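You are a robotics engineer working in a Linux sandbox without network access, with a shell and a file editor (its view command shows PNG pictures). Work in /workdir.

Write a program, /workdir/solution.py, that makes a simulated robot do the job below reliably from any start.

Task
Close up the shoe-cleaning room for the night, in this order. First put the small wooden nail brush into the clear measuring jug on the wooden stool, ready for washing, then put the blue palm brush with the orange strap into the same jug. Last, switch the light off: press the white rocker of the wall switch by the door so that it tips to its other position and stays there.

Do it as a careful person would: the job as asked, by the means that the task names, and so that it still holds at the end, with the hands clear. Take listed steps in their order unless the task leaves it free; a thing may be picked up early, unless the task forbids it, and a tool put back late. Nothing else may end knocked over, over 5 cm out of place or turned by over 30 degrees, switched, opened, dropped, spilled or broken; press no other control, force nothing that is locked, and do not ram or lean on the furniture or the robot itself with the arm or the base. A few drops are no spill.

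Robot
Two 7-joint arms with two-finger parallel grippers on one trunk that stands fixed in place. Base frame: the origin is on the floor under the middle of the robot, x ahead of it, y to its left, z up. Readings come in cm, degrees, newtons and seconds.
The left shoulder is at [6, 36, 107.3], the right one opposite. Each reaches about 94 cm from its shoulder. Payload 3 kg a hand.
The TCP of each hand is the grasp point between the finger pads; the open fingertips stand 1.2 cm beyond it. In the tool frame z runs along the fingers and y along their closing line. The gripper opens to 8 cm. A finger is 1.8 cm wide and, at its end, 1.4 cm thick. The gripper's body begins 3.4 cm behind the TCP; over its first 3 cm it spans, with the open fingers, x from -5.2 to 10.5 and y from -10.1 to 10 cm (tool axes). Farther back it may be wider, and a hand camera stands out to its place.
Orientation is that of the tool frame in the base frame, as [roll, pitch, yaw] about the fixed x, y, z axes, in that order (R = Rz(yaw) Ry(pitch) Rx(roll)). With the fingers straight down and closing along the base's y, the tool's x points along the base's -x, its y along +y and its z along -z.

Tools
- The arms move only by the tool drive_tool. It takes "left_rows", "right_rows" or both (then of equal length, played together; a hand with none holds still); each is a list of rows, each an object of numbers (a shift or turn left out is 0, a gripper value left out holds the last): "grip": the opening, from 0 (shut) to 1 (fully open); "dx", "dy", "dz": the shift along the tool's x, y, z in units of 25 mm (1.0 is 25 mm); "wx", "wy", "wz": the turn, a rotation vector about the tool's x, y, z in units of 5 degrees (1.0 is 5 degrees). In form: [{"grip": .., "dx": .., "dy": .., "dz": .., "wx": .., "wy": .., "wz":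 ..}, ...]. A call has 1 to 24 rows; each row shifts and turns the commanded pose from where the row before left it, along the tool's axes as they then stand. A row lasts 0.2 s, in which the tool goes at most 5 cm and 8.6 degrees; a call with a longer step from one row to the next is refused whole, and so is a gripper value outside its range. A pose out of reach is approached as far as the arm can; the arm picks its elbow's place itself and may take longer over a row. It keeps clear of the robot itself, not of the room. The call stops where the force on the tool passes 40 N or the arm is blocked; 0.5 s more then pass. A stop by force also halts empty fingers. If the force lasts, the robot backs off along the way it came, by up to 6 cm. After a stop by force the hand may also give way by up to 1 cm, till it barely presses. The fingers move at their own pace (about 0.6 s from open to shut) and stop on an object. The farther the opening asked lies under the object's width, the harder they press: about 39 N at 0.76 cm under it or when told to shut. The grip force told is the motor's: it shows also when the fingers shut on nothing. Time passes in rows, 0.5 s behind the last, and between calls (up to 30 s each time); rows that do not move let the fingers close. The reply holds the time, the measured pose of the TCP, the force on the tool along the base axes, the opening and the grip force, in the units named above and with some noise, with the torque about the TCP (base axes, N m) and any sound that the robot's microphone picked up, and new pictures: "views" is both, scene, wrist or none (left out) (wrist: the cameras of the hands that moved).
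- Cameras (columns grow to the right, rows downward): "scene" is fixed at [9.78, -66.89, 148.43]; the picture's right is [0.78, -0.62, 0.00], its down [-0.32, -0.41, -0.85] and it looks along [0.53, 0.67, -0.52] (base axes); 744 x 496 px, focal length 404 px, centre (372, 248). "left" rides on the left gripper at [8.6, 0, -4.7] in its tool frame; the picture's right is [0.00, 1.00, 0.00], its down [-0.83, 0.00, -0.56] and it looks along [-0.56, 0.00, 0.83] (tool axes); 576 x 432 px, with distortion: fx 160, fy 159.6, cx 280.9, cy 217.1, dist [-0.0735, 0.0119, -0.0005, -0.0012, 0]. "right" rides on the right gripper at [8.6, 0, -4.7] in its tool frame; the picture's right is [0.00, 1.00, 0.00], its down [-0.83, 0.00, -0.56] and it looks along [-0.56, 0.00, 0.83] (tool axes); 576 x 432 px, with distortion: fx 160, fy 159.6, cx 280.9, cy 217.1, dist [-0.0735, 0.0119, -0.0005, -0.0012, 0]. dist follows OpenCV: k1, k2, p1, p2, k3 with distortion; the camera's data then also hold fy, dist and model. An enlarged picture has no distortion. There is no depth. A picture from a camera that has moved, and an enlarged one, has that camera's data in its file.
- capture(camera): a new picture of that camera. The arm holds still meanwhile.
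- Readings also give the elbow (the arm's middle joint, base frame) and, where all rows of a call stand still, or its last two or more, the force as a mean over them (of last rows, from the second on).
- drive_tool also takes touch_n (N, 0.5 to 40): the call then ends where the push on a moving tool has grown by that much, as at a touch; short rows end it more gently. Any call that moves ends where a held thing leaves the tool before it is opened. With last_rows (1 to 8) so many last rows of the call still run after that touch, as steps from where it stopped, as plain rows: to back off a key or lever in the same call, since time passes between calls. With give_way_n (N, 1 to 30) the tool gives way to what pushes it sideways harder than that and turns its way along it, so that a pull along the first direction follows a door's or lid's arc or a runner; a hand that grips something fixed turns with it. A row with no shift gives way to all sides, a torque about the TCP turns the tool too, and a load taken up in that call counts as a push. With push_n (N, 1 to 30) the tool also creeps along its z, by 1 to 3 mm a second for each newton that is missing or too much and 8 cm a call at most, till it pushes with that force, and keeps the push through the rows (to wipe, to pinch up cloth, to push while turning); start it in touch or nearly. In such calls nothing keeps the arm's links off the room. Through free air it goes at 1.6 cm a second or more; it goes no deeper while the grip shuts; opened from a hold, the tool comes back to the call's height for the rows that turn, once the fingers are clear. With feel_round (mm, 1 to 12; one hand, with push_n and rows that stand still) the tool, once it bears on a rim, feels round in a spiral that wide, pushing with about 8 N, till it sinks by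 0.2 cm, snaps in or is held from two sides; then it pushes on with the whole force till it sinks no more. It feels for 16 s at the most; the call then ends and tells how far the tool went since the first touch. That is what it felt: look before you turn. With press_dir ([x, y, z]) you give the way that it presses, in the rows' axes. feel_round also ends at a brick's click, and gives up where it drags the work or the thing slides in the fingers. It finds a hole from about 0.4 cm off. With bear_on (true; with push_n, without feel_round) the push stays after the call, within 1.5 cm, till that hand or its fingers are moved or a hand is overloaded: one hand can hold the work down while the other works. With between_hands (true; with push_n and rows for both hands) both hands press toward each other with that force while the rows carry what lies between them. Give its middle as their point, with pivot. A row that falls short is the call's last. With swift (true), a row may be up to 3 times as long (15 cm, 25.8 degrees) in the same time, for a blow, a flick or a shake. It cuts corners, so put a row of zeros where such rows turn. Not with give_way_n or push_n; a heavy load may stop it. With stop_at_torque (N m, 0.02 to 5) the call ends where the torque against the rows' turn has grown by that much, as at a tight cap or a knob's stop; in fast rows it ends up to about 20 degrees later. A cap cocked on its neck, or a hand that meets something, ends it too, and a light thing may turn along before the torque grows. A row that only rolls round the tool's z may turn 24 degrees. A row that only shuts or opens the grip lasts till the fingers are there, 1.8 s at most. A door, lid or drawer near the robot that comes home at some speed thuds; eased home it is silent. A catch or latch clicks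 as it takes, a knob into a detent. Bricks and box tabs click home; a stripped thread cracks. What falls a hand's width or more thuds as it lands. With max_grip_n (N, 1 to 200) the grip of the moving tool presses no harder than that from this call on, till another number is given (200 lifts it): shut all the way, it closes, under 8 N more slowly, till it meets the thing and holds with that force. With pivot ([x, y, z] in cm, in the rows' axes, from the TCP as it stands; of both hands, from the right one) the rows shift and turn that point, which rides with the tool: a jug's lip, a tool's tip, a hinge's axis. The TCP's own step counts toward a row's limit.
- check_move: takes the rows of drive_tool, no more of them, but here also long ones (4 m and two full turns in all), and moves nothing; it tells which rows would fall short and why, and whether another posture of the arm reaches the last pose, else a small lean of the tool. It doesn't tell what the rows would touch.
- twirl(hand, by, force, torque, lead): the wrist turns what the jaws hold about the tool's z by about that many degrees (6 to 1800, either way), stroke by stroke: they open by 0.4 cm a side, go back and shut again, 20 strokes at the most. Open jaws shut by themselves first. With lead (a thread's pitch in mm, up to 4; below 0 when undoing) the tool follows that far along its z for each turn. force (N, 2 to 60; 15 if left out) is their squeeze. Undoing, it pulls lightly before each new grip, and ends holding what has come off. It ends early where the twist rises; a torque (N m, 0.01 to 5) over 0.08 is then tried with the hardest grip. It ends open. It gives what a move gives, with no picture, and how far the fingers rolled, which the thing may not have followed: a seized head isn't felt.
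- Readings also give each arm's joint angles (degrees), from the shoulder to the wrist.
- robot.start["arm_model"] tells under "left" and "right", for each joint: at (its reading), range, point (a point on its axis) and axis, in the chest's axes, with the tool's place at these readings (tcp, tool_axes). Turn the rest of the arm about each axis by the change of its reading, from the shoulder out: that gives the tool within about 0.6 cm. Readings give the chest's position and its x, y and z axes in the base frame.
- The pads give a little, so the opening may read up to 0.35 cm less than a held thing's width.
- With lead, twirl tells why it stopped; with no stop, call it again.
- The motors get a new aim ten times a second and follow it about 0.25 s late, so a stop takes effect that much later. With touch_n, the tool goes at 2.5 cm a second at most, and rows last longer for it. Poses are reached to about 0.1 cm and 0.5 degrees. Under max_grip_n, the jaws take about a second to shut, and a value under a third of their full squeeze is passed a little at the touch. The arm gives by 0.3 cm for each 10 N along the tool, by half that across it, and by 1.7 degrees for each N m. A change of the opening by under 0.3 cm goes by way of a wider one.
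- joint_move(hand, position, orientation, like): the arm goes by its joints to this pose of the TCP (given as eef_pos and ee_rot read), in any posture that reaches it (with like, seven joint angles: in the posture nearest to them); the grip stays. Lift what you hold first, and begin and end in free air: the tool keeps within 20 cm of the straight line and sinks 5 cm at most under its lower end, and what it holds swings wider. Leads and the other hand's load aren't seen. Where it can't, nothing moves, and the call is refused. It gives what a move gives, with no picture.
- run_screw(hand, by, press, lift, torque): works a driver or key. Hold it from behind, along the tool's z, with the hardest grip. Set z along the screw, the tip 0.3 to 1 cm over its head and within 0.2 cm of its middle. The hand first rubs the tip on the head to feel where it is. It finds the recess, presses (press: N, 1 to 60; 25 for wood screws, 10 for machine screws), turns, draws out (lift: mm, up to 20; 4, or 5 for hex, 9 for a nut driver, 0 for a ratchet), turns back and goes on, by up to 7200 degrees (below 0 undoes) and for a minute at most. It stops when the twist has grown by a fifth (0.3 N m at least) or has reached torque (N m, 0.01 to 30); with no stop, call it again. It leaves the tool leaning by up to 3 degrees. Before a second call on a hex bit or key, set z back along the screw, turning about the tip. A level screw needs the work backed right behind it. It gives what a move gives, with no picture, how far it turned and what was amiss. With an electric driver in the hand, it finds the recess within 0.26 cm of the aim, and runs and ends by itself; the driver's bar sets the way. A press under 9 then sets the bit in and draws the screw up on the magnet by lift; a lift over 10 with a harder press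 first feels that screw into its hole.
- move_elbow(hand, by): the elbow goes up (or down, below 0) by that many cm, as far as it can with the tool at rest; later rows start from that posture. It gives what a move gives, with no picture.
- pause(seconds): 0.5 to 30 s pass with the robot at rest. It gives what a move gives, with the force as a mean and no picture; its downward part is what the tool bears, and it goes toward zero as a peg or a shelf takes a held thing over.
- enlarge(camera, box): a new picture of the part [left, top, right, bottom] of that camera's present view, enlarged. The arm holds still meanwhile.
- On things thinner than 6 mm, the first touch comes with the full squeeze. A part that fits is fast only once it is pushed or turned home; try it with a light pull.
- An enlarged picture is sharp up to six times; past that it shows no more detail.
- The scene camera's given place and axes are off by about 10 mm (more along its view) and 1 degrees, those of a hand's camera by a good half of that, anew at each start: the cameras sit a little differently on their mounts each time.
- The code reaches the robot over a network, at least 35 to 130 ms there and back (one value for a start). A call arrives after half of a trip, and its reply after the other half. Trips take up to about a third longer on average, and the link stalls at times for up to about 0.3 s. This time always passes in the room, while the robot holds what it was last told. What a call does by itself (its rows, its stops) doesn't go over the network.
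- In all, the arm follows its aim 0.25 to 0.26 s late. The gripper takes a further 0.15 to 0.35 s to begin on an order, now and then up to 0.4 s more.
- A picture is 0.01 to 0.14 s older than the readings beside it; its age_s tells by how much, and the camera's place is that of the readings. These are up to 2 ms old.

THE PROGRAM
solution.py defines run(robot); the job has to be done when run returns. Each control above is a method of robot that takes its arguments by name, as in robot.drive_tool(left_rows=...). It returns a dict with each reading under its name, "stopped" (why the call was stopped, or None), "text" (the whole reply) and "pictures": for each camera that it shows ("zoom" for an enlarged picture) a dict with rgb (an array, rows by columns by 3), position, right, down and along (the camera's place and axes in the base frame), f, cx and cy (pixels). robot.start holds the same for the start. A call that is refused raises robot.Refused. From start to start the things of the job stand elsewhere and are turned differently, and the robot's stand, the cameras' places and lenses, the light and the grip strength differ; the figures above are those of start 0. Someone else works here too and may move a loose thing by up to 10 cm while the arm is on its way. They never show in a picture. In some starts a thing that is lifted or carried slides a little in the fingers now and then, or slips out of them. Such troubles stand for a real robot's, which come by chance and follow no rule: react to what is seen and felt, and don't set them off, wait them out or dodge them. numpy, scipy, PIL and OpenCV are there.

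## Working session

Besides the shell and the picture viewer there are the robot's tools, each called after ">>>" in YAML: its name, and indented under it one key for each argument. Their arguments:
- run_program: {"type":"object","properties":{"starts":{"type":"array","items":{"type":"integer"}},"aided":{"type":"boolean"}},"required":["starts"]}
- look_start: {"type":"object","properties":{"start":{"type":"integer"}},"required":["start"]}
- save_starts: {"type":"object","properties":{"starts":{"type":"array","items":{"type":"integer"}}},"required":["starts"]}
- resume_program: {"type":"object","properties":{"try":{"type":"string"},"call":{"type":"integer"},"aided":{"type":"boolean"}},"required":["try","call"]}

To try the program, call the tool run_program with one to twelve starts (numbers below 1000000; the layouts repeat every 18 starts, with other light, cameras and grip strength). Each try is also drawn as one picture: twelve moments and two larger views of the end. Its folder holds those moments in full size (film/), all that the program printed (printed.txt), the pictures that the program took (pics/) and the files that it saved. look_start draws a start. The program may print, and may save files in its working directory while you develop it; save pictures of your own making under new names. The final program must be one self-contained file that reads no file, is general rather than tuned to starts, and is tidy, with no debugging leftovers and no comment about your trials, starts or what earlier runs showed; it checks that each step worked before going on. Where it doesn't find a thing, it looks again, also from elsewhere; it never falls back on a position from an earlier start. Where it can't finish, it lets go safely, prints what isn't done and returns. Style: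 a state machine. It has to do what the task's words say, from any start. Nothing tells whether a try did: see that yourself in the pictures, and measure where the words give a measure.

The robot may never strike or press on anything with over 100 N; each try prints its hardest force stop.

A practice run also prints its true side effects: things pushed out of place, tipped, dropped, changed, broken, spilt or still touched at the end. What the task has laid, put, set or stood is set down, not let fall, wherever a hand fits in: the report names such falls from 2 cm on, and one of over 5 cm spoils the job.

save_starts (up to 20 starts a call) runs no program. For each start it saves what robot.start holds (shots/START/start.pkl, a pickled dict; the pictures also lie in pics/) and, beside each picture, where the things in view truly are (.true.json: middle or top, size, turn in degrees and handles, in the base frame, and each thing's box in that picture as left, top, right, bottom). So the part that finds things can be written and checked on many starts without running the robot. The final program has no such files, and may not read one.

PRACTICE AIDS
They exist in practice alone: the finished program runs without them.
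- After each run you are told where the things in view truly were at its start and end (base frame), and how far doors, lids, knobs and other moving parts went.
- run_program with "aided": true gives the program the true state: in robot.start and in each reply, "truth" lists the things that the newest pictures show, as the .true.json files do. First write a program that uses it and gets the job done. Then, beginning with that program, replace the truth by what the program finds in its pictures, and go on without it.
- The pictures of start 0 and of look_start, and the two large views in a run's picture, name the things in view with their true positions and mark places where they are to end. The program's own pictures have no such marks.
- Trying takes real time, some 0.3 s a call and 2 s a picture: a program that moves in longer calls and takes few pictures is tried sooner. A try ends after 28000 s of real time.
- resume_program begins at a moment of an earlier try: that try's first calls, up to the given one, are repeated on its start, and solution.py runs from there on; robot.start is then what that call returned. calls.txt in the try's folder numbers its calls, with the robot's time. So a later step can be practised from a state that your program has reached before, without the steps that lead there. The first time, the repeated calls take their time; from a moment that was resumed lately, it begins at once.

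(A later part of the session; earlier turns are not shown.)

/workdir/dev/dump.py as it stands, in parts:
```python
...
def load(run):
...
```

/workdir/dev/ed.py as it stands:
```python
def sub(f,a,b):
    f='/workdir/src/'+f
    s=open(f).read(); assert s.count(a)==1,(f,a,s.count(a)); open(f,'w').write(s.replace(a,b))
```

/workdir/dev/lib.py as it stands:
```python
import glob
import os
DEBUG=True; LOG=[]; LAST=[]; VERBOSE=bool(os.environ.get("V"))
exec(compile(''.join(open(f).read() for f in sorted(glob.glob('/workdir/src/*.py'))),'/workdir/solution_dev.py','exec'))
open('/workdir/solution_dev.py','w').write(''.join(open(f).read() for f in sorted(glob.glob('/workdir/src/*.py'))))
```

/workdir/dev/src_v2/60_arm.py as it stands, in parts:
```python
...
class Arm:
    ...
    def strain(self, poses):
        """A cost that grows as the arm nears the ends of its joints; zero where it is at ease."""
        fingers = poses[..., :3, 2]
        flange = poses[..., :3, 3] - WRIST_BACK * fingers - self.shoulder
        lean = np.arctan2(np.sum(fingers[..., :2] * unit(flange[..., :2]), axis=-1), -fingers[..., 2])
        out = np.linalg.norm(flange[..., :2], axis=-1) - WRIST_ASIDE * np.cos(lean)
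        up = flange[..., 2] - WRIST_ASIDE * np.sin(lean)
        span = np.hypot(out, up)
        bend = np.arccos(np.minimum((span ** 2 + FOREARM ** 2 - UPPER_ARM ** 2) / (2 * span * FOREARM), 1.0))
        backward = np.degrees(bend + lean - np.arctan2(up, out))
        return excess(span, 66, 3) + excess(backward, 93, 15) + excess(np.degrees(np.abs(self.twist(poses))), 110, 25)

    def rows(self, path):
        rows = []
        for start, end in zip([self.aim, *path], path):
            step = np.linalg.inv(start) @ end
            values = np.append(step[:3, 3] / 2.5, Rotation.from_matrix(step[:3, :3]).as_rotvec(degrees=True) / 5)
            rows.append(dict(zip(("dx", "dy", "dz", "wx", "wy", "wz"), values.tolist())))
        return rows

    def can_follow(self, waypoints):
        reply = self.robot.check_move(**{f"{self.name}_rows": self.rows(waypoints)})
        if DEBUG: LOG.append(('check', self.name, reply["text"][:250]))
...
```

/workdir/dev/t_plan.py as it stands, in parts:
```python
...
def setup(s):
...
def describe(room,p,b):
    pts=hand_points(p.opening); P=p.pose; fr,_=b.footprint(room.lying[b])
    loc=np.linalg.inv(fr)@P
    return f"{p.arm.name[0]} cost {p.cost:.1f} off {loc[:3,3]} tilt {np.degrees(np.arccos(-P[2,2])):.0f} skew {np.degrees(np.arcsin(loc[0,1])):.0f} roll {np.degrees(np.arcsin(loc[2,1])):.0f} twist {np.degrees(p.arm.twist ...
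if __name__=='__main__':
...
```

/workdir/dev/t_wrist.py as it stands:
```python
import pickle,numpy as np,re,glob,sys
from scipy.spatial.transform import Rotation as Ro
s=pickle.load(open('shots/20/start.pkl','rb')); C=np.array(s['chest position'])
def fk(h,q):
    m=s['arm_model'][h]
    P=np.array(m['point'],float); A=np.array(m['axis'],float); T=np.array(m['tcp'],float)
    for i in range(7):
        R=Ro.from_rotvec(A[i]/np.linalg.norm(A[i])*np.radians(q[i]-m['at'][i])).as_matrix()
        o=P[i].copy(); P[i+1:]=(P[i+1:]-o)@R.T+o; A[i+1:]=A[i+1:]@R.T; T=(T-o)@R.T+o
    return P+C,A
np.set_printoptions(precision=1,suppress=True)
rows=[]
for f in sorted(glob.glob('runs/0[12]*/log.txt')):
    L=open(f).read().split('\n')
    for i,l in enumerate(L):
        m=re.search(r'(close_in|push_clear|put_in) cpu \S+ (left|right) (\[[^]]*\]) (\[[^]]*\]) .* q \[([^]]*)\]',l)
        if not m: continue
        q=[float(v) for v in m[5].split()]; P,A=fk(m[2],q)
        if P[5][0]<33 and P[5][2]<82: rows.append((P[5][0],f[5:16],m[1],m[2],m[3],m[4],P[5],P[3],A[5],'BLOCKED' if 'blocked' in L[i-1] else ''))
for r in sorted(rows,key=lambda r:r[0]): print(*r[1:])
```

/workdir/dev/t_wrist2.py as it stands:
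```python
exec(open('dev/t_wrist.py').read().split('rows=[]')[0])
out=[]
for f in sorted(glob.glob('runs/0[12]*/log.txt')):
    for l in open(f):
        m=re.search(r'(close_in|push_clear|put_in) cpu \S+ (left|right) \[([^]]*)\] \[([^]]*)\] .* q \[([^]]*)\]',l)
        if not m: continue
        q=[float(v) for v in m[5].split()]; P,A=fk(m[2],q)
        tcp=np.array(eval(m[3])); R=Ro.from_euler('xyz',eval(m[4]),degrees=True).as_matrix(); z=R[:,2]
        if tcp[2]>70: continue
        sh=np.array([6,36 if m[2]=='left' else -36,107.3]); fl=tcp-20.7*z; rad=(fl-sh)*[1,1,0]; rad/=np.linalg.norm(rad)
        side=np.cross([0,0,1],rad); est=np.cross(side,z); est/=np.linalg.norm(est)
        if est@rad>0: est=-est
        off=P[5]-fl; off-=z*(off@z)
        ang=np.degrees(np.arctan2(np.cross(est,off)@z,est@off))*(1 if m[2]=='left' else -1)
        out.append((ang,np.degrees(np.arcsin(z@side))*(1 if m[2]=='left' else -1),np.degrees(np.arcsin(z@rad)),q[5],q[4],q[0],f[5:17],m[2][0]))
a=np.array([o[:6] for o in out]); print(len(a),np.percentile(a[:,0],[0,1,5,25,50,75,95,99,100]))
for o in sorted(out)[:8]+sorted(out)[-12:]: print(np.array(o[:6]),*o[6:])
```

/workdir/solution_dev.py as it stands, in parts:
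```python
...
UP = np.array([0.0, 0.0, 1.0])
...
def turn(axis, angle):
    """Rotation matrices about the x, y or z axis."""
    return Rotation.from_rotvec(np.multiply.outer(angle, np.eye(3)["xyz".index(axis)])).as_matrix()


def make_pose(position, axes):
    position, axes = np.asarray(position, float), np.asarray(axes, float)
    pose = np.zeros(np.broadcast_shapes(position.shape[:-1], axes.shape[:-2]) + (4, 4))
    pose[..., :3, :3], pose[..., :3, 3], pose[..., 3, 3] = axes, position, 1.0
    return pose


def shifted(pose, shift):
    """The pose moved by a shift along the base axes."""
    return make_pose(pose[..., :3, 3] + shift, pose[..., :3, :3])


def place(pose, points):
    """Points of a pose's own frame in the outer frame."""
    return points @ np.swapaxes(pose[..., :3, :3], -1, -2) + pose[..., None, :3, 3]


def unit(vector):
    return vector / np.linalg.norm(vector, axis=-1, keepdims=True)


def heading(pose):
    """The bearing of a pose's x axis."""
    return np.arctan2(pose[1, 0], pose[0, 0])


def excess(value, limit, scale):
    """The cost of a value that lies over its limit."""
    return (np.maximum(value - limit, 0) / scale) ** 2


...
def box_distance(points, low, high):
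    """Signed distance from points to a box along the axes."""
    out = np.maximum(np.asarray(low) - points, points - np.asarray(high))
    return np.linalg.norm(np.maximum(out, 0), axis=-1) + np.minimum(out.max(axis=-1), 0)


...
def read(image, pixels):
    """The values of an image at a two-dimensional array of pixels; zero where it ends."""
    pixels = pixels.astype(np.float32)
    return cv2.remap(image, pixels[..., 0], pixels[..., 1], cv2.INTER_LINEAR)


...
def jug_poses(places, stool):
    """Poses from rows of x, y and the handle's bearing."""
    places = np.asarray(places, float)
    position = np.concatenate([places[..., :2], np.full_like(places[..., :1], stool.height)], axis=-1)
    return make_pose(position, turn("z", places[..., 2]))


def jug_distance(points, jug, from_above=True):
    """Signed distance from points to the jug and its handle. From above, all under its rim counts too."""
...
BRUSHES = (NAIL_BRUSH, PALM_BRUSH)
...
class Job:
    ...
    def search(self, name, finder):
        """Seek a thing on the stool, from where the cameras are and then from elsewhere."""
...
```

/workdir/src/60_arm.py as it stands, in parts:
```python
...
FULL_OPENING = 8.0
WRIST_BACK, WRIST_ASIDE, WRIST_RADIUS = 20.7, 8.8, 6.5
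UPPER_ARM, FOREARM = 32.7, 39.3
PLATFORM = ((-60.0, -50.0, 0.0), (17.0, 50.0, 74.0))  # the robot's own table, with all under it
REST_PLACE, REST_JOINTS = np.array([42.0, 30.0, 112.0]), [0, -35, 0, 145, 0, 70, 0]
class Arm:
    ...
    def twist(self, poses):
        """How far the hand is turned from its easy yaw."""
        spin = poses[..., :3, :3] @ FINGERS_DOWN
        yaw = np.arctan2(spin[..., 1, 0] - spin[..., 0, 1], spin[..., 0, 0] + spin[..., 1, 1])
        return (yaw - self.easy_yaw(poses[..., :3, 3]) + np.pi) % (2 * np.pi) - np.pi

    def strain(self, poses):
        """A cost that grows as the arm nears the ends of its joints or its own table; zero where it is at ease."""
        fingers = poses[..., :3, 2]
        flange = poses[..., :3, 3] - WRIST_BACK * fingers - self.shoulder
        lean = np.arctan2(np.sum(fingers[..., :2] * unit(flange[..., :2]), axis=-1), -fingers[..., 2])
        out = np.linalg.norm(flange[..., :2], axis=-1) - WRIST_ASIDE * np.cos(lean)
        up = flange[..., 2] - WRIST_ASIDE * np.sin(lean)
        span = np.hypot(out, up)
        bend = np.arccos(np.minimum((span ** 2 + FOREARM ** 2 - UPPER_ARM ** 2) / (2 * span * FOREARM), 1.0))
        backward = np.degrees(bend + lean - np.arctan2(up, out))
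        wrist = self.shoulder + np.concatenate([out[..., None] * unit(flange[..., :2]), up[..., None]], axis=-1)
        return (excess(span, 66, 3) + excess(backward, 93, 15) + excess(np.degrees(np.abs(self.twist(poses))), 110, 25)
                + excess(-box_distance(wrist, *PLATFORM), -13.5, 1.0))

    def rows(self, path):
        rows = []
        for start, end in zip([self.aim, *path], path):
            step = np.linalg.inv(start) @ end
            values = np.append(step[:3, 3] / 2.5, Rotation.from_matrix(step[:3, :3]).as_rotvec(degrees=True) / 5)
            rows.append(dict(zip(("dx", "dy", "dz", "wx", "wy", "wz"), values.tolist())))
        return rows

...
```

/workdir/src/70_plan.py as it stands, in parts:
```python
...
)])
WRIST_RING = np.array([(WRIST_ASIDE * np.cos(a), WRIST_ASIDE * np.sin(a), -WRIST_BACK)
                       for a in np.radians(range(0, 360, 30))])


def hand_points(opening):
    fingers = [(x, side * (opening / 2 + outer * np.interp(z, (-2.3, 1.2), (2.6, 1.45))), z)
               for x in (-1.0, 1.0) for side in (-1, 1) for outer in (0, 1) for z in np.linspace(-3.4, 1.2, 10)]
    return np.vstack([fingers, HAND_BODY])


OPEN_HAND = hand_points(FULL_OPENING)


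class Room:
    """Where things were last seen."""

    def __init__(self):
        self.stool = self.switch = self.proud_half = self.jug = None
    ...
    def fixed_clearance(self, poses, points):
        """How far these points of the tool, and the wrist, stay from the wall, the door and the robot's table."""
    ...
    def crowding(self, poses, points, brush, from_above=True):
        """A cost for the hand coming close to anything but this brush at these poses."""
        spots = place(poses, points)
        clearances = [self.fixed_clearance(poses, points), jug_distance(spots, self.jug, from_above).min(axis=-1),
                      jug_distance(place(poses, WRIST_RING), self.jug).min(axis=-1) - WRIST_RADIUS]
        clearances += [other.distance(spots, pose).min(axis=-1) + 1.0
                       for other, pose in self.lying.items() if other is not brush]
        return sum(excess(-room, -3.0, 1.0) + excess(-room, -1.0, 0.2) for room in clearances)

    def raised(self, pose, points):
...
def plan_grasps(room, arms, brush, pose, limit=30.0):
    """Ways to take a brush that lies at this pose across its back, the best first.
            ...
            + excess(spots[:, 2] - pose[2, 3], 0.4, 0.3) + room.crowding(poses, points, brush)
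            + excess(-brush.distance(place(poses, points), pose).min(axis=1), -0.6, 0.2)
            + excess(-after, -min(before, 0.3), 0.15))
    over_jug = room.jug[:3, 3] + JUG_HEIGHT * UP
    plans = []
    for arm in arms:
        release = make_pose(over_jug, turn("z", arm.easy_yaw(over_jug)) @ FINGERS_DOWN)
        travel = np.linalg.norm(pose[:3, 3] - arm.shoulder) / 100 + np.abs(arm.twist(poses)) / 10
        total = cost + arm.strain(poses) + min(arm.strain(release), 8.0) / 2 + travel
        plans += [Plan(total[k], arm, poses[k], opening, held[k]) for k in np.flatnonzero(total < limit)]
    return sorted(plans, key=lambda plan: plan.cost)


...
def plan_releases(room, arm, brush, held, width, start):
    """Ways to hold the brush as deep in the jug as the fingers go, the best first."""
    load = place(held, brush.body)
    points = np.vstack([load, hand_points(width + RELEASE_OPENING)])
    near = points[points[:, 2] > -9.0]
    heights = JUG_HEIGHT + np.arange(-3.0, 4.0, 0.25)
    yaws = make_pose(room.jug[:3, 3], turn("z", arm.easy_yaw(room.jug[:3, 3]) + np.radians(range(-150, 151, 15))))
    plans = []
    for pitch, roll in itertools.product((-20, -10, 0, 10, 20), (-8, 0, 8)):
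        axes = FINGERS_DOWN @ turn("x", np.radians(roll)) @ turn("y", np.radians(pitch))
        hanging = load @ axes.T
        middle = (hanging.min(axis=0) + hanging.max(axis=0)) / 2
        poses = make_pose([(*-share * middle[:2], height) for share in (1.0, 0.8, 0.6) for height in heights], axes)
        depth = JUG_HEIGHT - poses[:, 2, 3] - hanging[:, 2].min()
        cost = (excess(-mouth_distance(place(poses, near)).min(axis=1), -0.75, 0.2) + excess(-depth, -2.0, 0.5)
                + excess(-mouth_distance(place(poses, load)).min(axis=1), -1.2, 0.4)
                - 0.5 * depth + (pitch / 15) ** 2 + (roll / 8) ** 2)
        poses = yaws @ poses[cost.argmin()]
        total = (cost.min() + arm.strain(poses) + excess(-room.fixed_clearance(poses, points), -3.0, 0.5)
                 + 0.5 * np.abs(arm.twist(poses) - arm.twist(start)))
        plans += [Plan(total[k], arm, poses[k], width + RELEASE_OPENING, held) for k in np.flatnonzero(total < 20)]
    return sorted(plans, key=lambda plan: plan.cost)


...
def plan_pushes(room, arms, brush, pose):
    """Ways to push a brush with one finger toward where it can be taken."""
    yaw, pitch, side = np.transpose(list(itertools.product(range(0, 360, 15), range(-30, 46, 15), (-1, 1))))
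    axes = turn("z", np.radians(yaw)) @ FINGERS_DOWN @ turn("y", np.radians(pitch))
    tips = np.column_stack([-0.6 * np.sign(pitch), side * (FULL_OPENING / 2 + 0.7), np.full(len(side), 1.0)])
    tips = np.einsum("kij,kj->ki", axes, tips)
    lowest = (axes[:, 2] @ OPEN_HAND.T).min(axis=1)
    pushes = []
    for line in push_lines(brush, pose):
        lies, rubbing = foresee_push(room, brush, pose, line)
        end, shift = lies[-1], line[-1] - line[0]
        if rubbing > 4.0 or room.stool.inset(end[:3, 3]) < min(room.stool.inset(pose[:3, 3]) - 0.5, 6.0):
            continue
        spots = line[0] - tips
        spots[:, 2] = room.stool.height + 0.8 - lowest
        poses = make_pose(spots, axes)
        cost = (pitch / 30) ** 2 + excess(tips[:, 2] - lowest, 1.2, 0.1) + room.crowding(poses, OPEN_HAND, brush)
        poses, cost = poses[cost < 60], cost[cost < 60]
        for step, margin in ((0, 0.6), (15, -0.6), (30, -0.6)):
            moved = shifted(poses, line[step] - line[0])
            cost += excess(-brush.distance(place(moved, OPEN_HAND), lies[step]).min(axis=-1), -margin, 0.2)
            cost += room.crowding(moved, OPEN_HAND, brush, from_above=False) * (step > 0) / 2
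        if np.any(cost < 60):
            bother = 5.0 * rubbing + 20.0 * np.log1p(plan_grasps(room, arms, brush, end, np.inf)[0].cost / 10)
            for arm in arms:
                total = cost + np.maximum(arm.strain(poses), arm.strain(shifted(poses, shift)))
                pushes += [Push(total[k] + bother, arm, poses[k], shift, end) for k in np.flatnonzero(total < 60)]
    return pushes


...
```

View /tmp/a.png

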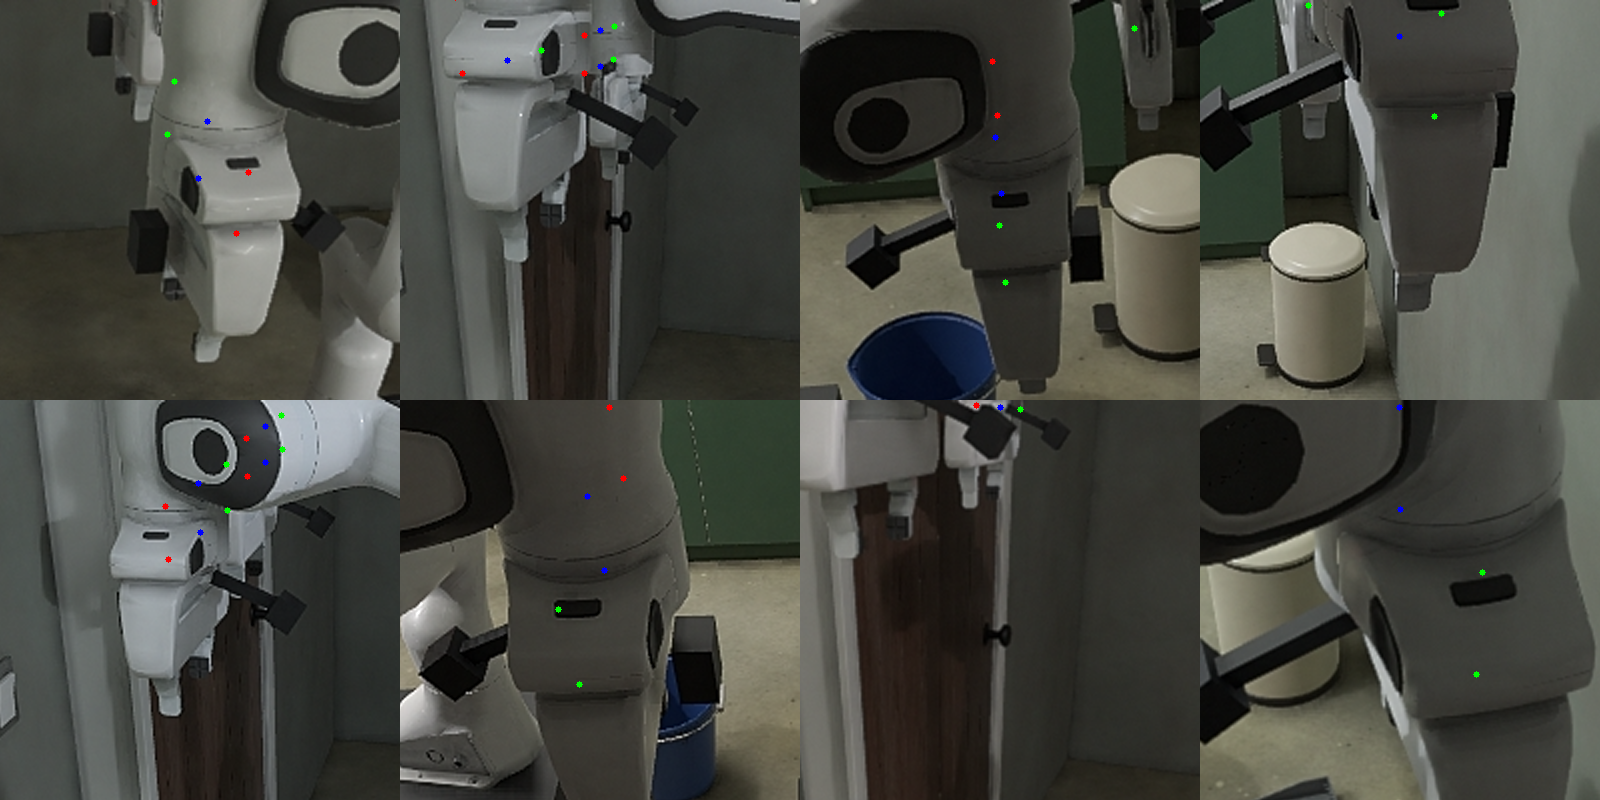

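```bash
cd /workdir; cat > dev/t_bad.py <<'EOF'
import sys,time; sys.path.insert(0,'dev')
from t_plan import *
import lib
bad=pickle.load(open('/tmp/bad0.pkl','rb'))+pickle.load(open('/tmp/bad1.pkl','rb'))
r,_=setup(30); J=jug_poses([44.4,9.0,0],r.stool)
for x,y,a in ((25.8,13.8,138),(25.2,10.8,127),(24.5,15.4,138),(26.9,19.5,139)):
    bad.append((30,'x','palm brush',J,{'palm brush':make_pose([x,y,51.9],turn('z',np.radians(a)))},0))
for s,what,name,jug,lying,c in bad:
    room,arms=setup(s); room.jug=jug; B={b.name:b for b in BRUSHES}; room.lying={B[k]:p for k,p in lying.items()}; b=B[name]
    p=plan_grasps(room,arms,b,room.lying[b],np.inf)[0]
    print(s-18,what,name[:4],room.lying[b][:2,3],round(np.degrees(heading(room.lying[b]))),'jug',jug[:2,3],describe(room,p,b))
EOF
python dev/t_bad.py; echo; cp src/70_plan.py /tmp/70.py; sed -i 's/for a in np.radians(range(0, 360, 30))\])/for a in np.radians(range(0, 360, 30))]) * (0, 0, 1)/' src/70_plan.py; python dev/t_bad.py; cp /tmp/70.py src/70_plan.py
```

```text
12 nail nail [25.5 -6.2] -90 jug [43.7  9.2] l cost 45.1 off [ 2.8 -0.   1. ] tilt 46 skew -20 roll -8 twist 38 strain 0.4 jug 11.4 wall -0.1
12 nail nail [25.2 -5.5] -90 jug [43.7  9.2] l cost 71.8 off [ 2.8 -0.   1. ] tilt 46 skew -20 roll -8 twist 38 strain 1.0 jug 11.0 wall -0.4
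12 palm palm [28.  10.2] -41 jug [43.7  9.2] r cost 26.1 off [2.1 0.  1. ] tilt 8 skew -10 roll -8 twist -138 strain 13.4 jug 1.1 wall 2.9
12 palm palm [25.6 13.9] -41 jug [43.7  9.2] r cost 34.5 off [ 2.1 -0.   1. ] tilt 8 skew -10 roll 8 twist 18 strain 22.4 jug 2.4 wall 1.1
12 palm palm [28.4  9.8] -41 jug [43.7  9.2] r cost 25.8 off [1.1 0.  1. ] tilt 8 skew -10 roll -8 twist -139 strain 16.1 jug 1.5 wall 2.4
12 palm palm [28.  10.9] -41 jug [43.7  9.2] r cost 25.3 off [2.1 0.  1. ] tilt 8 skew -10 roll -8 twist -139 strain 12.9 jug 1.0 wall 2.9
12 palm palm [26.4 11. ] -41 jug [43.7  9.2] r cost 30.8 off [2.1 0.  1. ] tilt 8 skew -0 roll 8 twist 30 strain 20.5 jug 1.7 wall 2.7
12 jug palm [26.9 19.5] -41 jug [36.4  9.1] r cost 28.7 off [1.1 0.  1. ] tilt 8 skew -0 roll -8 twist -154 strain 21.2 jug 1.7 wall 2.0
12 jug palm [26.9 19.5] -41 jug [35.2  9.8] r cost 37.7 off [-0.  0.  1.] tilt 8 skew -0 roll -8 twist -155 strain 27.5 jug 1.5 wall 1.2
11 palm palm [32.8  6.7] -115 jug [47.6  1.4] r cost 34.8 off [ 2.1 -0.   1. ] tilt 8 skew -20 roll -8 twist -58 strain 24.3 jug 1.2 wall 4.0
11 jug palm [29.8 12.1] -115 jug [39.4  2.8] r cost 32.7 off [-2.1  0.   0.6] tilt 30 skew 20 roll 0 twist -24 strain 3.7 jug 0.2 wall 3.5
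11 jug palm [29.8 12.1] -115 jug [45.4 10.1] r cost 29.3 off [ 2.1 -0.   1. ] tilt 8 skew -20 roll 8 twist -64 strain 15.1 jug 1.3 wall 3.2
12 x palm [25.8 13.8] 138 jug [44.4  9. ] r cost 31.5 off [-2.1  0.   0.9] tilt 8 skew 10 roll 8 twist 17 strain 20.9 jug 2.8 wall 1.2
12 x palm [25.2 10.8] 127 jug [44.4  9. ] r cost 45.1 off [-2.1  0.   0.9] tilt 8 skew -10 roll 8 twist 26 strain 33.6 jug 2.9 wall 1.0
12 x palm [24.5 15.4] 138 jug [44.4  9. ] r cost 49.8 off [-2.1  0.   0.9] tilt 8 skew -0 roll 8 twist 25 strain 34.6 jug 1.4 wall 0.7
12 x palm [26.9 19.5] 139 jug [44.4  9. ] r cost 20.3 off [-2.1  0.   0.9] tilt 8 skew -0 roll -8 twist -153 strain 15.8 jug 6.7 wall 2.8

12 nail nail [25.5 -6.2] -90 jug [43.7  9.2] l cost 45.1 off [ 2.8 -0.   1. ] tilt 46 skew -20 roll -8 twist 38 strain 0.4 jug 11.4 wall -0.1
12 nail nail [25.2 -5.5] -90 jug [43.7  9.2] l cost 71.8 off [ 2.8 -0.   1. ] tilt 46 skew -20 roll -8 twist 38 strain 1.0 jug 11.0 wall -0.4
12 palm palm [28.  10.2] -41 jug [43.7  9.2] r cost 17.3 off [-1.1  0.   1.2] tilt 17 skew -20 roll -8 twist -133 strain 3.4 jug 1.4 wall 1.4
12 palm palm [25.6 13.9] -41 jug [43.7  9.2] r cost 14.7 off [ 2.1 -0.   1.2] tilt 17 skew -10 roll -8 twist -143 strain 4.2 jug 1.7 wall 2.0
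12 palm palm [28.4  9.8] -41 jug [43.7  9.2] r cost 17.2 off [-1.1  0.   1.2] tilt 17 skew -20 roll -8 twist -132 strain 2.4 jug 1.0 wall 1.7
12 palm palm [28.  10.9] -41 jug [43.7  9.2] r cost 15.5 off [-1.1  0.   1.2] tilt 17 skew -10 roll -8 twist -143 strain 4.3 jug 1.1 wall 2.1
12 palm palm [26.4 11. ] -41 jug [43.7  9.2] r cost 18.3 off [1.1 0.  1.2] tilt 17 skew -20 roll -8 twist -132 strain 3.6 jug 1.2 wall 1.3
12 jug palm [26.9 19.5] -41 jug [36.4  9.1] r cost 18.5 off [-1.1  0.   1.2] tilt 17 skew -0 roll -8 twist -157 strain 8.9 jug 1.4 wall 1.9
12 jug palm [26.9 19.5] -41 jug [35.2  9.8] r cost 26.9 off [-2.1  0.   1.2] tilt 17 skew -0 roll -8 twist -158 strain 12.5 jug 1.1 wall 1.0
11 palm palm [32.8  6.7] -115 jug [47.6  1.4] r cost 34.8 off [ 2.1 -0.   1. ] tilt 8 skew -20 roll -8 twist -58 strain 24.3 jug 1.2 wall 4.0
11 jug palm [29.8 12.1] -115 jug [39.4  2.8] r cost 32.7 off [-2.1  0.   0.6] tilt 30 skew 20 roll 0 twist -24 strain 3.7 jug 0.2 wall 3.5
11 jug palm [29.8 12.1] -115 jug [45.4 10.1] r cost 25.3 off [ 2.1 -0.   1. ] tilt 8 skew -20 roll 8 twist -64 strain 15.1 jug 1.3 wall 3.2
12 x palm [25.8 13.8] 138 jug [44.4  9. ] r cost 11.4 off [-2.1  0.   1.1] tilt 17 skew 10 roll -8 twist -144 strain 3.9 jug 2.2 wall 2.3
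12 x palm [25.2 10.8] 127 jug [44.4  9. ] r cost 16.8 off [-1.1  0.   1.1] tilt 17 skew -20 roll 8 twist 34 strain 8.8 jug 1.9 wall 2.7
12 x palm [24.5 15.4] 138 jug [44.4  9. ] r cost 11.7 off [2.1 0.  1.2] tilt 31 skew -20 roll 8 twist 39 strain 1.3 jug 2.5 wall 2.4
12 x palm [26.9 19.5] 139 jug [44.4  9. ] r cost 5.7 off [2.1 0.  0.5] tilt 30 skew -10 roll 0 twist 33 strain 0.3 jug 2.7 wall 3.1
```

```bash
cd /workdir; cat >> dev/t_wrist2.py <<'EOF'
ok=(a[:,5]>-30)&(a[:,5]<100)
for name,X in (('const',np.ones((len(a),1))),('lat',np.column_stack([np.ones(len(a)),a[:,1]])),('lat+rad',np.column_stack([np.ones(len(a)),a[:,1],a[:,2]]))):
    w=np.linalg.lstsq(X[ok],a[ok,0],rcond=None)[0]; e=a[:,0]-X@w; print(name,w.round(2).tolist(),np.percentile(e[ok],[1,5,25,50,75,95,99]))
EOF
python dev/t_wrist2.py | tail -3
```

```text
const [18.33] [-41.6 -23.3 -10.3  -0.7  10.4  25.9  50.6]
lat [16.69, 0.72] [-37.8 -18.4  -8.1  -0.3   7.8  22.7  36.4]
lat+rad [16.63, 0.72, 0.04] [-37.8 -18.7  -8.   -0.2   7.9  22.6  35.9]
```

```bash
cd /workdir/dev; python - <<'EOF'
from ed import sub
sub('60_arm.py','''        """A cost that grows as the arm nears the ends of its joints or its own table; zero where it is at ease."""''','''        """A cost that grows as the arm nears the ends of its joints; zero where it is at ease."""''')
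sub('60_arm.py','''        wrist = self.shoulder + np.concatenate([out[..., None] * unit(flange[..., :2]), up[..., None]], axis=-1)
        return (excess(span, 66, 3) + excess(backward, 93, 15) + excess(np.degrees(np.abs(self.twist(poses))), 110, 25)
                + excess(-box_distance(wrist, *PLATFORM), -13.5, 1.0))
''','''        return excess(span, 66, 3) + excess(backward, 93, 15) + excess(np.degrees(np.abs(self.twist(poses))), 110, 25)

    def wrist(self, poses):
        """The middle of the wrist behind the hand, and the places between which its joint may lie beside that."""
        fingers = poses[..., None, :3, 2]
        flange = poses[..., None, :3, 3] - WRIST_BACK * fingers
        across = unit(np.cross(UP, flange - self.shoulder))
        inward = unit(np.cross(across, fingers))
        swing = self.side * WRIST_SWINGS[:, None] + 0.7 * np.sum(fingers * across, axis=-1, keepdims=True)
        joint = flange + WRIST_ASIDE * (np.cos(swing) * inward + np.sin(swing) * np.cross(fingers, inward))
        return np.concatenate([flange, joint], axis=-2)
''')
sub('60_arm.py','''UPPER_ARM, FOREARM''' + ''' = 32.7, 39.3
''','''WRIST_SWINGS = np.radians([-5.0, 17.0, 39.0])  # how far the arm holds its wrist's joint off the line to its shoulder
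UPPER_ARM, FOREARM = 32.7, 39.3
''')
sub('70_plan.py','''WRIST_RING = np.array([(WRIST_ASIDE * np.cos(a), WRIST_ASIDE * np.sin(a), -WRIST_BACK)
                       for a in np.radians(range(0, 360, 30))])
''','')
sub('70_plan.py','''OPEN_HAND = hand_points(FULL_OPENING)

''','''OPEN_HAND = hand_points(FULL_OPENING)


def tightness(clearance):
    return excess(-clearance, -3.0, 1.0) + excess(-clearance, -1.0, 0.2)

''')
sub('70_plan.py','''        clearances = [self.fixed_clearance(poses, points), jug_distance(spots, self.jug, from_above).min(axis=-1),
                      jug_distance(place(poses, WRIST_RING), self.jug).min(axis=-1) - WRIST_RADIUS]
''','''        clearances = [self.fixed_clearance(poses, points), jug_distance(spots, self.jug, from_above).min(axis=-1)]
''')
sub('70_plan.py','''        return sum(excess(-room, -3.0, 1.0) + excess(-room, -1.0, 0.2) for room in clearances)
''','''        return sum(map(tightness, clearances))

    def hardship(self, arm, poses):
        """A cost for an arm's strain at these poses, and for its wrist coming close to the jug or its own table."""
        wrist = arm.wrist(poses)
        return (arm.strain(poses) + tightness(jug_distance(wrist, self.jug).min(axis=-1) - WRIST_RADIUS)
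                + excess(-box_distance(wrist, *PLATFORM).min(axis=-1), -12.0, 0.8))
''')
sub('70_plan.py','total = cost + arm.strain(poses) + min(arm.strain(release), 8.0) / 2 + travel','total = cost + room.hardship(arm, poses) + min(arm.strain(release), 8.0) / 2 + travel')
sub('70_plan.py','total = (cost.min() + arm.strain(poses) + excess','total = (cost.min() + room.hardship(arm, poses) + excess')
sub('70_plan.py','total = cost + np.maximum(arm.strain(poses), arm.strain(shifted(poses, shift)))','total = cost + np.maximum(room.hardship(arm, poses), room.hardship(arm, shifted(poses, shift)))')
EOF
cd /workdir; sed -i 's/strain {p.arm.strain(P):.1f}/hard {room.hardship(p.arm,P):.1f}/' dev/t_plan.py
cat >> dev/t_bad.py <<'EOF'
    P=room.lying[b]
    for k in range(4):
        if plan_grasps(room,arms,b,P): break
        ps=plan_pushes(room,arms,b,P)
        if not ps: print('      no push'); break
        q=min(ps,key=lambda q:q.cost); P=room.lying[b]=q.end
        print('      push',q.arm.name,round(q.cost),'hard',room.hardship(q.arm,q.pose).round(1),q.shift,'->',P[:2,3],round(np.degrees(heading(P))),'grasp',round(plan_grasps(room,arms,b,P,np.inf)[0].cost))
EOF
python dev/t_bad.py;  python dev/t_plan.py 2>/dev/null | cut -c1-130 | awk '$5>3'
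cat > dev/t_wrist3.py <<'EOF'
import sys; sys.path.insert(0,'dev')
from t_plan import *
import re
room,arms=setup(30); A={a.name:a for a in arms}; rows=[]
for f in sorted(glob.glob('runs/0[12]*/log.txt')):
    L=open(f).read().split('\n')
    for i,l in enumerate(L):
        m=re.search(r'(close_in|push_clear) cpu \S+ (left|right) \[([^]]*)\] \[([^]]*)\]',l)
        if not m: continue
        P=make_pose(eval(m[3]),Rotation.from_euler('xyz',eval(m[4]),degrees=True).as_matrix())
        if P[2,3]>60: continue
        d=box_distance(A[m[2]].wrist(P),*PLATFORM)
        if d.min()<12.5: rows.append((d.min().round(1),d[2].round(1),f[5:17],'BLOCKED' if any("robot's body" in x and 'check' not in x for x in L[i-2:i]) else ''))
print(*sorted(rows),sep='\n')
EOF
python dev/t_wrist3.py | sed 's/np.float64//g'
```

```text
12 nail nail [25.5 -6.2] -90 jug [43.7  9.2] l cost 44.8 off [ 2.8 -0.   1. ] tilt 46 skew -20 roll -8 twist 38 hard 0.1 jug 11.4 wall -0.1
      push left 11 hard 0.4 [5.2 3.  0. ] -> [26.9 -4. ] -56 grasp 2
12 nail nail [25.2 -5.5] -90 jug [43.7  9.2] l cost 71.1 off [ 2.8 -0.   1. ] tilt 46 skew -20 roll -8 twist 38 hard 0.2 jug 11.0 wall -0.4
      push left 12 hard 0.0 [0. 6. 0.] -> [26.2 -4.1] -75 grasp 7
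12 palm palm [28.  10.2] -41 jug [43.7  9.2] r cost 19.5 off [-1.1  0.   1.2] tilt 17 skew -20 roll -8 twist -133 hard 6.0 jug 1.4 wall 1.4
12 palm palm [25.6 13.9] -41 jug [43.7  9.2] r cost 17.5 off [ 2.1 -0.   1.2] tilt 17 skew -10 roll -8 twist -143 hard 7.3 jug 1.7 wall 2.0
12 palm palm [28.4  9.8] -41 jug [43.7  9.2] r cost 18.7 off [-1.1  0.   1.2] tilt 17 skew -20 roll -8 twist -132 hard 4.6 jug 1.0 wall 1.7
12 palm palm [28.  10.9] -41 jug [43.7  9.2] r cost 18.0 off [-1.1  0.   1.2] tilt 17 skew -20 roll -8 twist -133 hard 5.5 jug 1.7 wall 1.4
12 palm palm [26.4 11. ] -41 jug [43.7  9.2] r cost 20.6 off [1.1 0.  1.2] tilt 17 skew -20 roll -8 twist -132 hard 6.4 jug 1.2 wall 1.3
12 jug palm [26.9 19.5] -41 jug [36.4  9.1] r cost 29.6 off [2.1 0.  1. ] tilt 8 skew 10 roll -8 twist -163 hard 17.1 jug 0.8 wall 2.4
12 jug palm [26.9 19.5] -41 jug [35.2  9.8] r cost 42.3 off [-0.  0.  1.] tilt 8 skew -0 roll -8 twist -155 hard 33.2 jug 1.5 wall 1.2
      push left 42 hard 0.0 [-1.1 -5.9  0. ] -> [28.4 18.1] -39 grasp 43
      push left 51 hard 0.0 [-5.9  0.9  0. ] -> [27.6 17. ] -27 grasp 70
      push right 70 hard 10.1 [-6.  -0.3  0. ] -> [27.1 15.9] -15 grasp 147
      push right 78 hard 8.7 [-5.8 -1.5  0. ] -> [26.9 14.6] -4 grasp 169
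11 palm palm [32.8  6.7] -115 jug [47.6  1.4] l cost 24.1 off [ 1.1 -0.   1.2] tilt 17 skew 20 roll -8 twist -42 hard 12.3 jug 1.0 wall 4.6
11 jug palm [29.8 12.1] -115 jug [39.4  2.8] r cost 29.1 off [-2.1  0.   0.6] tilt 30 skew 20 roll 0 twist -24 hard 0.1 jug 0.2 wall 3.5
11 jug palm [29.8 12.1] -115 jug [45.4 10.1] r cost 31.4 off [ 2.1 -0.   1. ] tilt 8 skew -20 roll 8 twist -64 hard 21.3 jug 1.3 wall 3.2
      push right 12 hard 0.2 [ 0.5 -6.   0. ] -> [31.3  9.9] -145 grasp 7
12 x palm [25.8 13.8] 138 jug [44.4  9. ] r cost 13.9 off [-2.1  0.   1.1] tilt 17 skew 10 roll -8 twist -144 hard 6.5 jug 2.2 wall 2.3
12 x palm [25.2 10.8] 127 jug [44.4  9. ] r cost 23.7 off [-2.1  0.   1.1] tilt 17 skew -20 roll 8 twist 35 hard 11.6 jug 1.0 wall 3.3
12 x palm [24.5 15.4] 138 jug [44.4  9. ] r cost 14.8 off [1.1 0.  1.2] tilt 31 skew -20 roll 8 twist 40 hard 4.0 jug 1.4 wall 3.2
12 x palm [26.9 19.5] 139 jug [44.4  9. ] l cost 7.9 off [1.1 0.  0.5] tilt 30 skew 10 roll 0 twist 52 hard 5.1 jug 3.9 wall 2.3
0 nail r cost 3.9 off [ 2.8 -0.   0.7] tilt 30 skew -0 roll 0 twist 39 hard 0.0 jug 2.0 wall 9.7 | rel -2.7 z 13.5 low 7.1 tilt 10
0 palm l cost 4.9 off [-0.   0.   0.5] tilt 15 skew -0 roll 0 twist 40 hard 0.0 jug 22.9 wall 9.2 | rel 2.1 z 14.5 low 12.3 tilt 2
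7 nail r cost 5.2 off [0.  0.  0.7] tilt 15 skew -0 roll 0 twist -26 hard 0.0 jug 13.6 wall 2.7 | rel 4.0 z 14.5 low 11.7 tilt 20 
7 palm l cost 11.1 off [2.1 0.  0.6] tilt 30 skew 20 roll 0 twist 1 hard 0.8 jug 7.6 wall 0.9 | rel -1.4 z 15.0 low 10.3 tilt 0 cl
9 palm r cost 3.9 off [1.1 0.  0.3] tilt 0 skew -10 roll 0 twist 32 hard 0.1 jug 1.6 wall 7.4 | rel -0.9 z 14.0 low 11.5 tilt 10 c
11 palm r cost 3.3 off [-0.  -0.   0.6] tilt 30 skew 10 roll 0 twist -34 hard 0.0 jug 1.9 wall 2.9 | rel -2.0 z 14.0 low 10.3 tilt
12 nail l cost 5.4 off [0. 0. 1.] tilt 31 skew -10 roll -8 twist 28 hard 0.3 jug 13.2 wall 1.7 | rel -2.5 z 13.2 low 8.3 tilt 10 c
12 palm l cost 10.3 off [-2.1  0.   0.6] tilt 30 skew 20 roll 0 twist -118 hard 4.2 jug 2.2 wall 4.7 | rel -0.8 z 15.0 low 12.4 ti
14 palm l cost 7.3 off [2.1 0.  0.6] tilt 30 skew 20 roll 0 twist -41 hard 0.0 jug 1.7 wall 14.1 | rel -2.3 z 14.0 low 8.6 tilt 10
((0.4), (3.3), '013_start6/l', '')
((5.8), (8.4), '026_start67/', '')
((6.0), (9.1), '013_start5/l', '')
((6.0), (9.2), '011_start12/', '')
((6.1), (8.9), '018_start41/', 'BLOCKED')
((6.3), (7.1), '013_start6/l', '')
((6.9), (9.3), '011_start12/', '')
((6.9), (9.7), '018_start41/', 'BLOCKED')
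((6.9), (9.9), '028_start102', '')
((7.0), (10.0), '028_start102', '')
((7.0), (10.0), '028_start102', 'BLOCKED')
((7.2), (9.5), '011_start12/', 'BLOCKED')
((7.2), (10.4), '019_start48/', '')
((7.4), (10.6), '026_start67/', 'BLOCKED')
((7.7), (10.5), '028_start102', 'BLOCKED')
((7.7), (10.5), '028_start102', 'BLOCKED')
((8.1), (10.8), '028_start102', 'BLOCKED')
((8.3), (11.5), '011_start11/', '')
((8.3), (11.5), '026_start66/', '')
((8.5), (11.6), '019_start48/', '')
((8.6), (11.7), '028_start120', '')
((8.7), (11.9), '028_start102', '')
((8.8), (11.2), '026_start69/', '')
((8.9), (11.1), '022_start60/', '')
((8.9), (11.7), '028_start120', '')
((9.0), (12.2), '028_start84/', '')
((9.6), (12.7), '019_start51/', '')
((9.7), (12.2), '024_start59/', '')
((9.7), (12.8), '026_start66/', '')
((9.7), (12.8), '026_start69/', '')
((9.7), (12.9), '013_start15/', '')
((9.8), (12.2), '025_start59/', '')
((9.8), (12.3), '018_start41/', '')
((9.8), (12.7), '028_start102', '')
((10.0), (13.3), '026_start66/', '')
((10.1), (13.4), '019_start47/', '')
((10.4), (13.5), '023_start65/', '')
((10.5), (13.7), '019_start45/', '')
((10.6), (13.7), '022_start58/', '')
((10.6), (13.7), '022_start60/', '')
((10.7), (11.7), '026_start67/', '')
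((10.7), (13.6), '019_start48/', '')
((10.7), (13.8), '010_start4/l', '')
((10.7), (13.8), '023_start65/', '')
((10.8), (13.7), '026_start69/', '')
((10.8), (14.0), '026_start67/', '')
((10.8), (14.0), '026_start67/', '')
((10.9), (14.0), '018_start40/', '')
((11.0), (14.1), '022_start60/', '')
((11.2), (13.9), '027_start76/', '')
((11.3), (14.3), '026_start69/', '')
((11.4), (14.5), '019_start48/', '')
((11.5), (14.4), '028_start87/', '')
((11.5), (14.6), '019_start48/', '')
((11.6), (14.8), '027_start81/', '')
((11.7), (14.9), '026_start66/', '')
((11.8), (12.8), '026_start66/', '')
((11.9), (12.0), '023_start65/', '')
((11.9), (14.3), '027_start77/', '')
((12.0), (14.9), '022_start58/', '')
((12.1), (14.0), '020_start71/', '')
((12.3), (15.3), '023_start63/', '')
((12.3), (15.4), '028_start102', '')
((12.5), (14.4), '028_start89/', '')
((12.5), (15.4), '026_start71/', '')
((12.5), (15.6), '019_start48/', '')
```

```bash
cd /workdir && ls && cat mk.sh && wc -l src/*.py && grep -n "PLATFORM" src/*.py
```

```text
dev
lg.sh
mk.sh
mont.py
pics
runs
shots
solution.py
solution_dev.py
src
start0
tab.py
#!/bin/bash
# mk.sh dev|final
cd /workdir
if [ "$1" = final ]; then cat src/*.py | grep -v 'if DEBUG' > solution.py; else cat src/*.py dev/harness.py $2 > solution.py; fi
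python -c "import ast;ast.parse(open('solution.py').read())" && wc -l solution.py
   92 src/00_head.py
   87 src/10_view.py
  123 src/20_stool.py
  149 src/30_jug.py
  242 src/40_brush.py
   64 src/50_switch.py
  144 src/60_arm.py
  273 src/70_plan.py
  402 src/80_job.py
 1576 total
src/60_arm.py:7:PLATFORM = ((-60.0, -50.0, 0.0), (17.0, 50.0, 74.0))  # the robot's own table, with all under it
src/70_plan.py:55:        return np.minimum(np.minimum(wall_distance(spots), box_distance(spots, *PLATFORM)).min(axis=-1), wrist)
src/70_plan.py:69:                + excess(-box_distance(wrist, *PLATFORM).min(axis=-1), -12.0, 0.8))
src/70_plan.py:86:            spot[0] = np.clip(spot[0], PLATFORM[1][0] + room, self.switch[0] - room)
```

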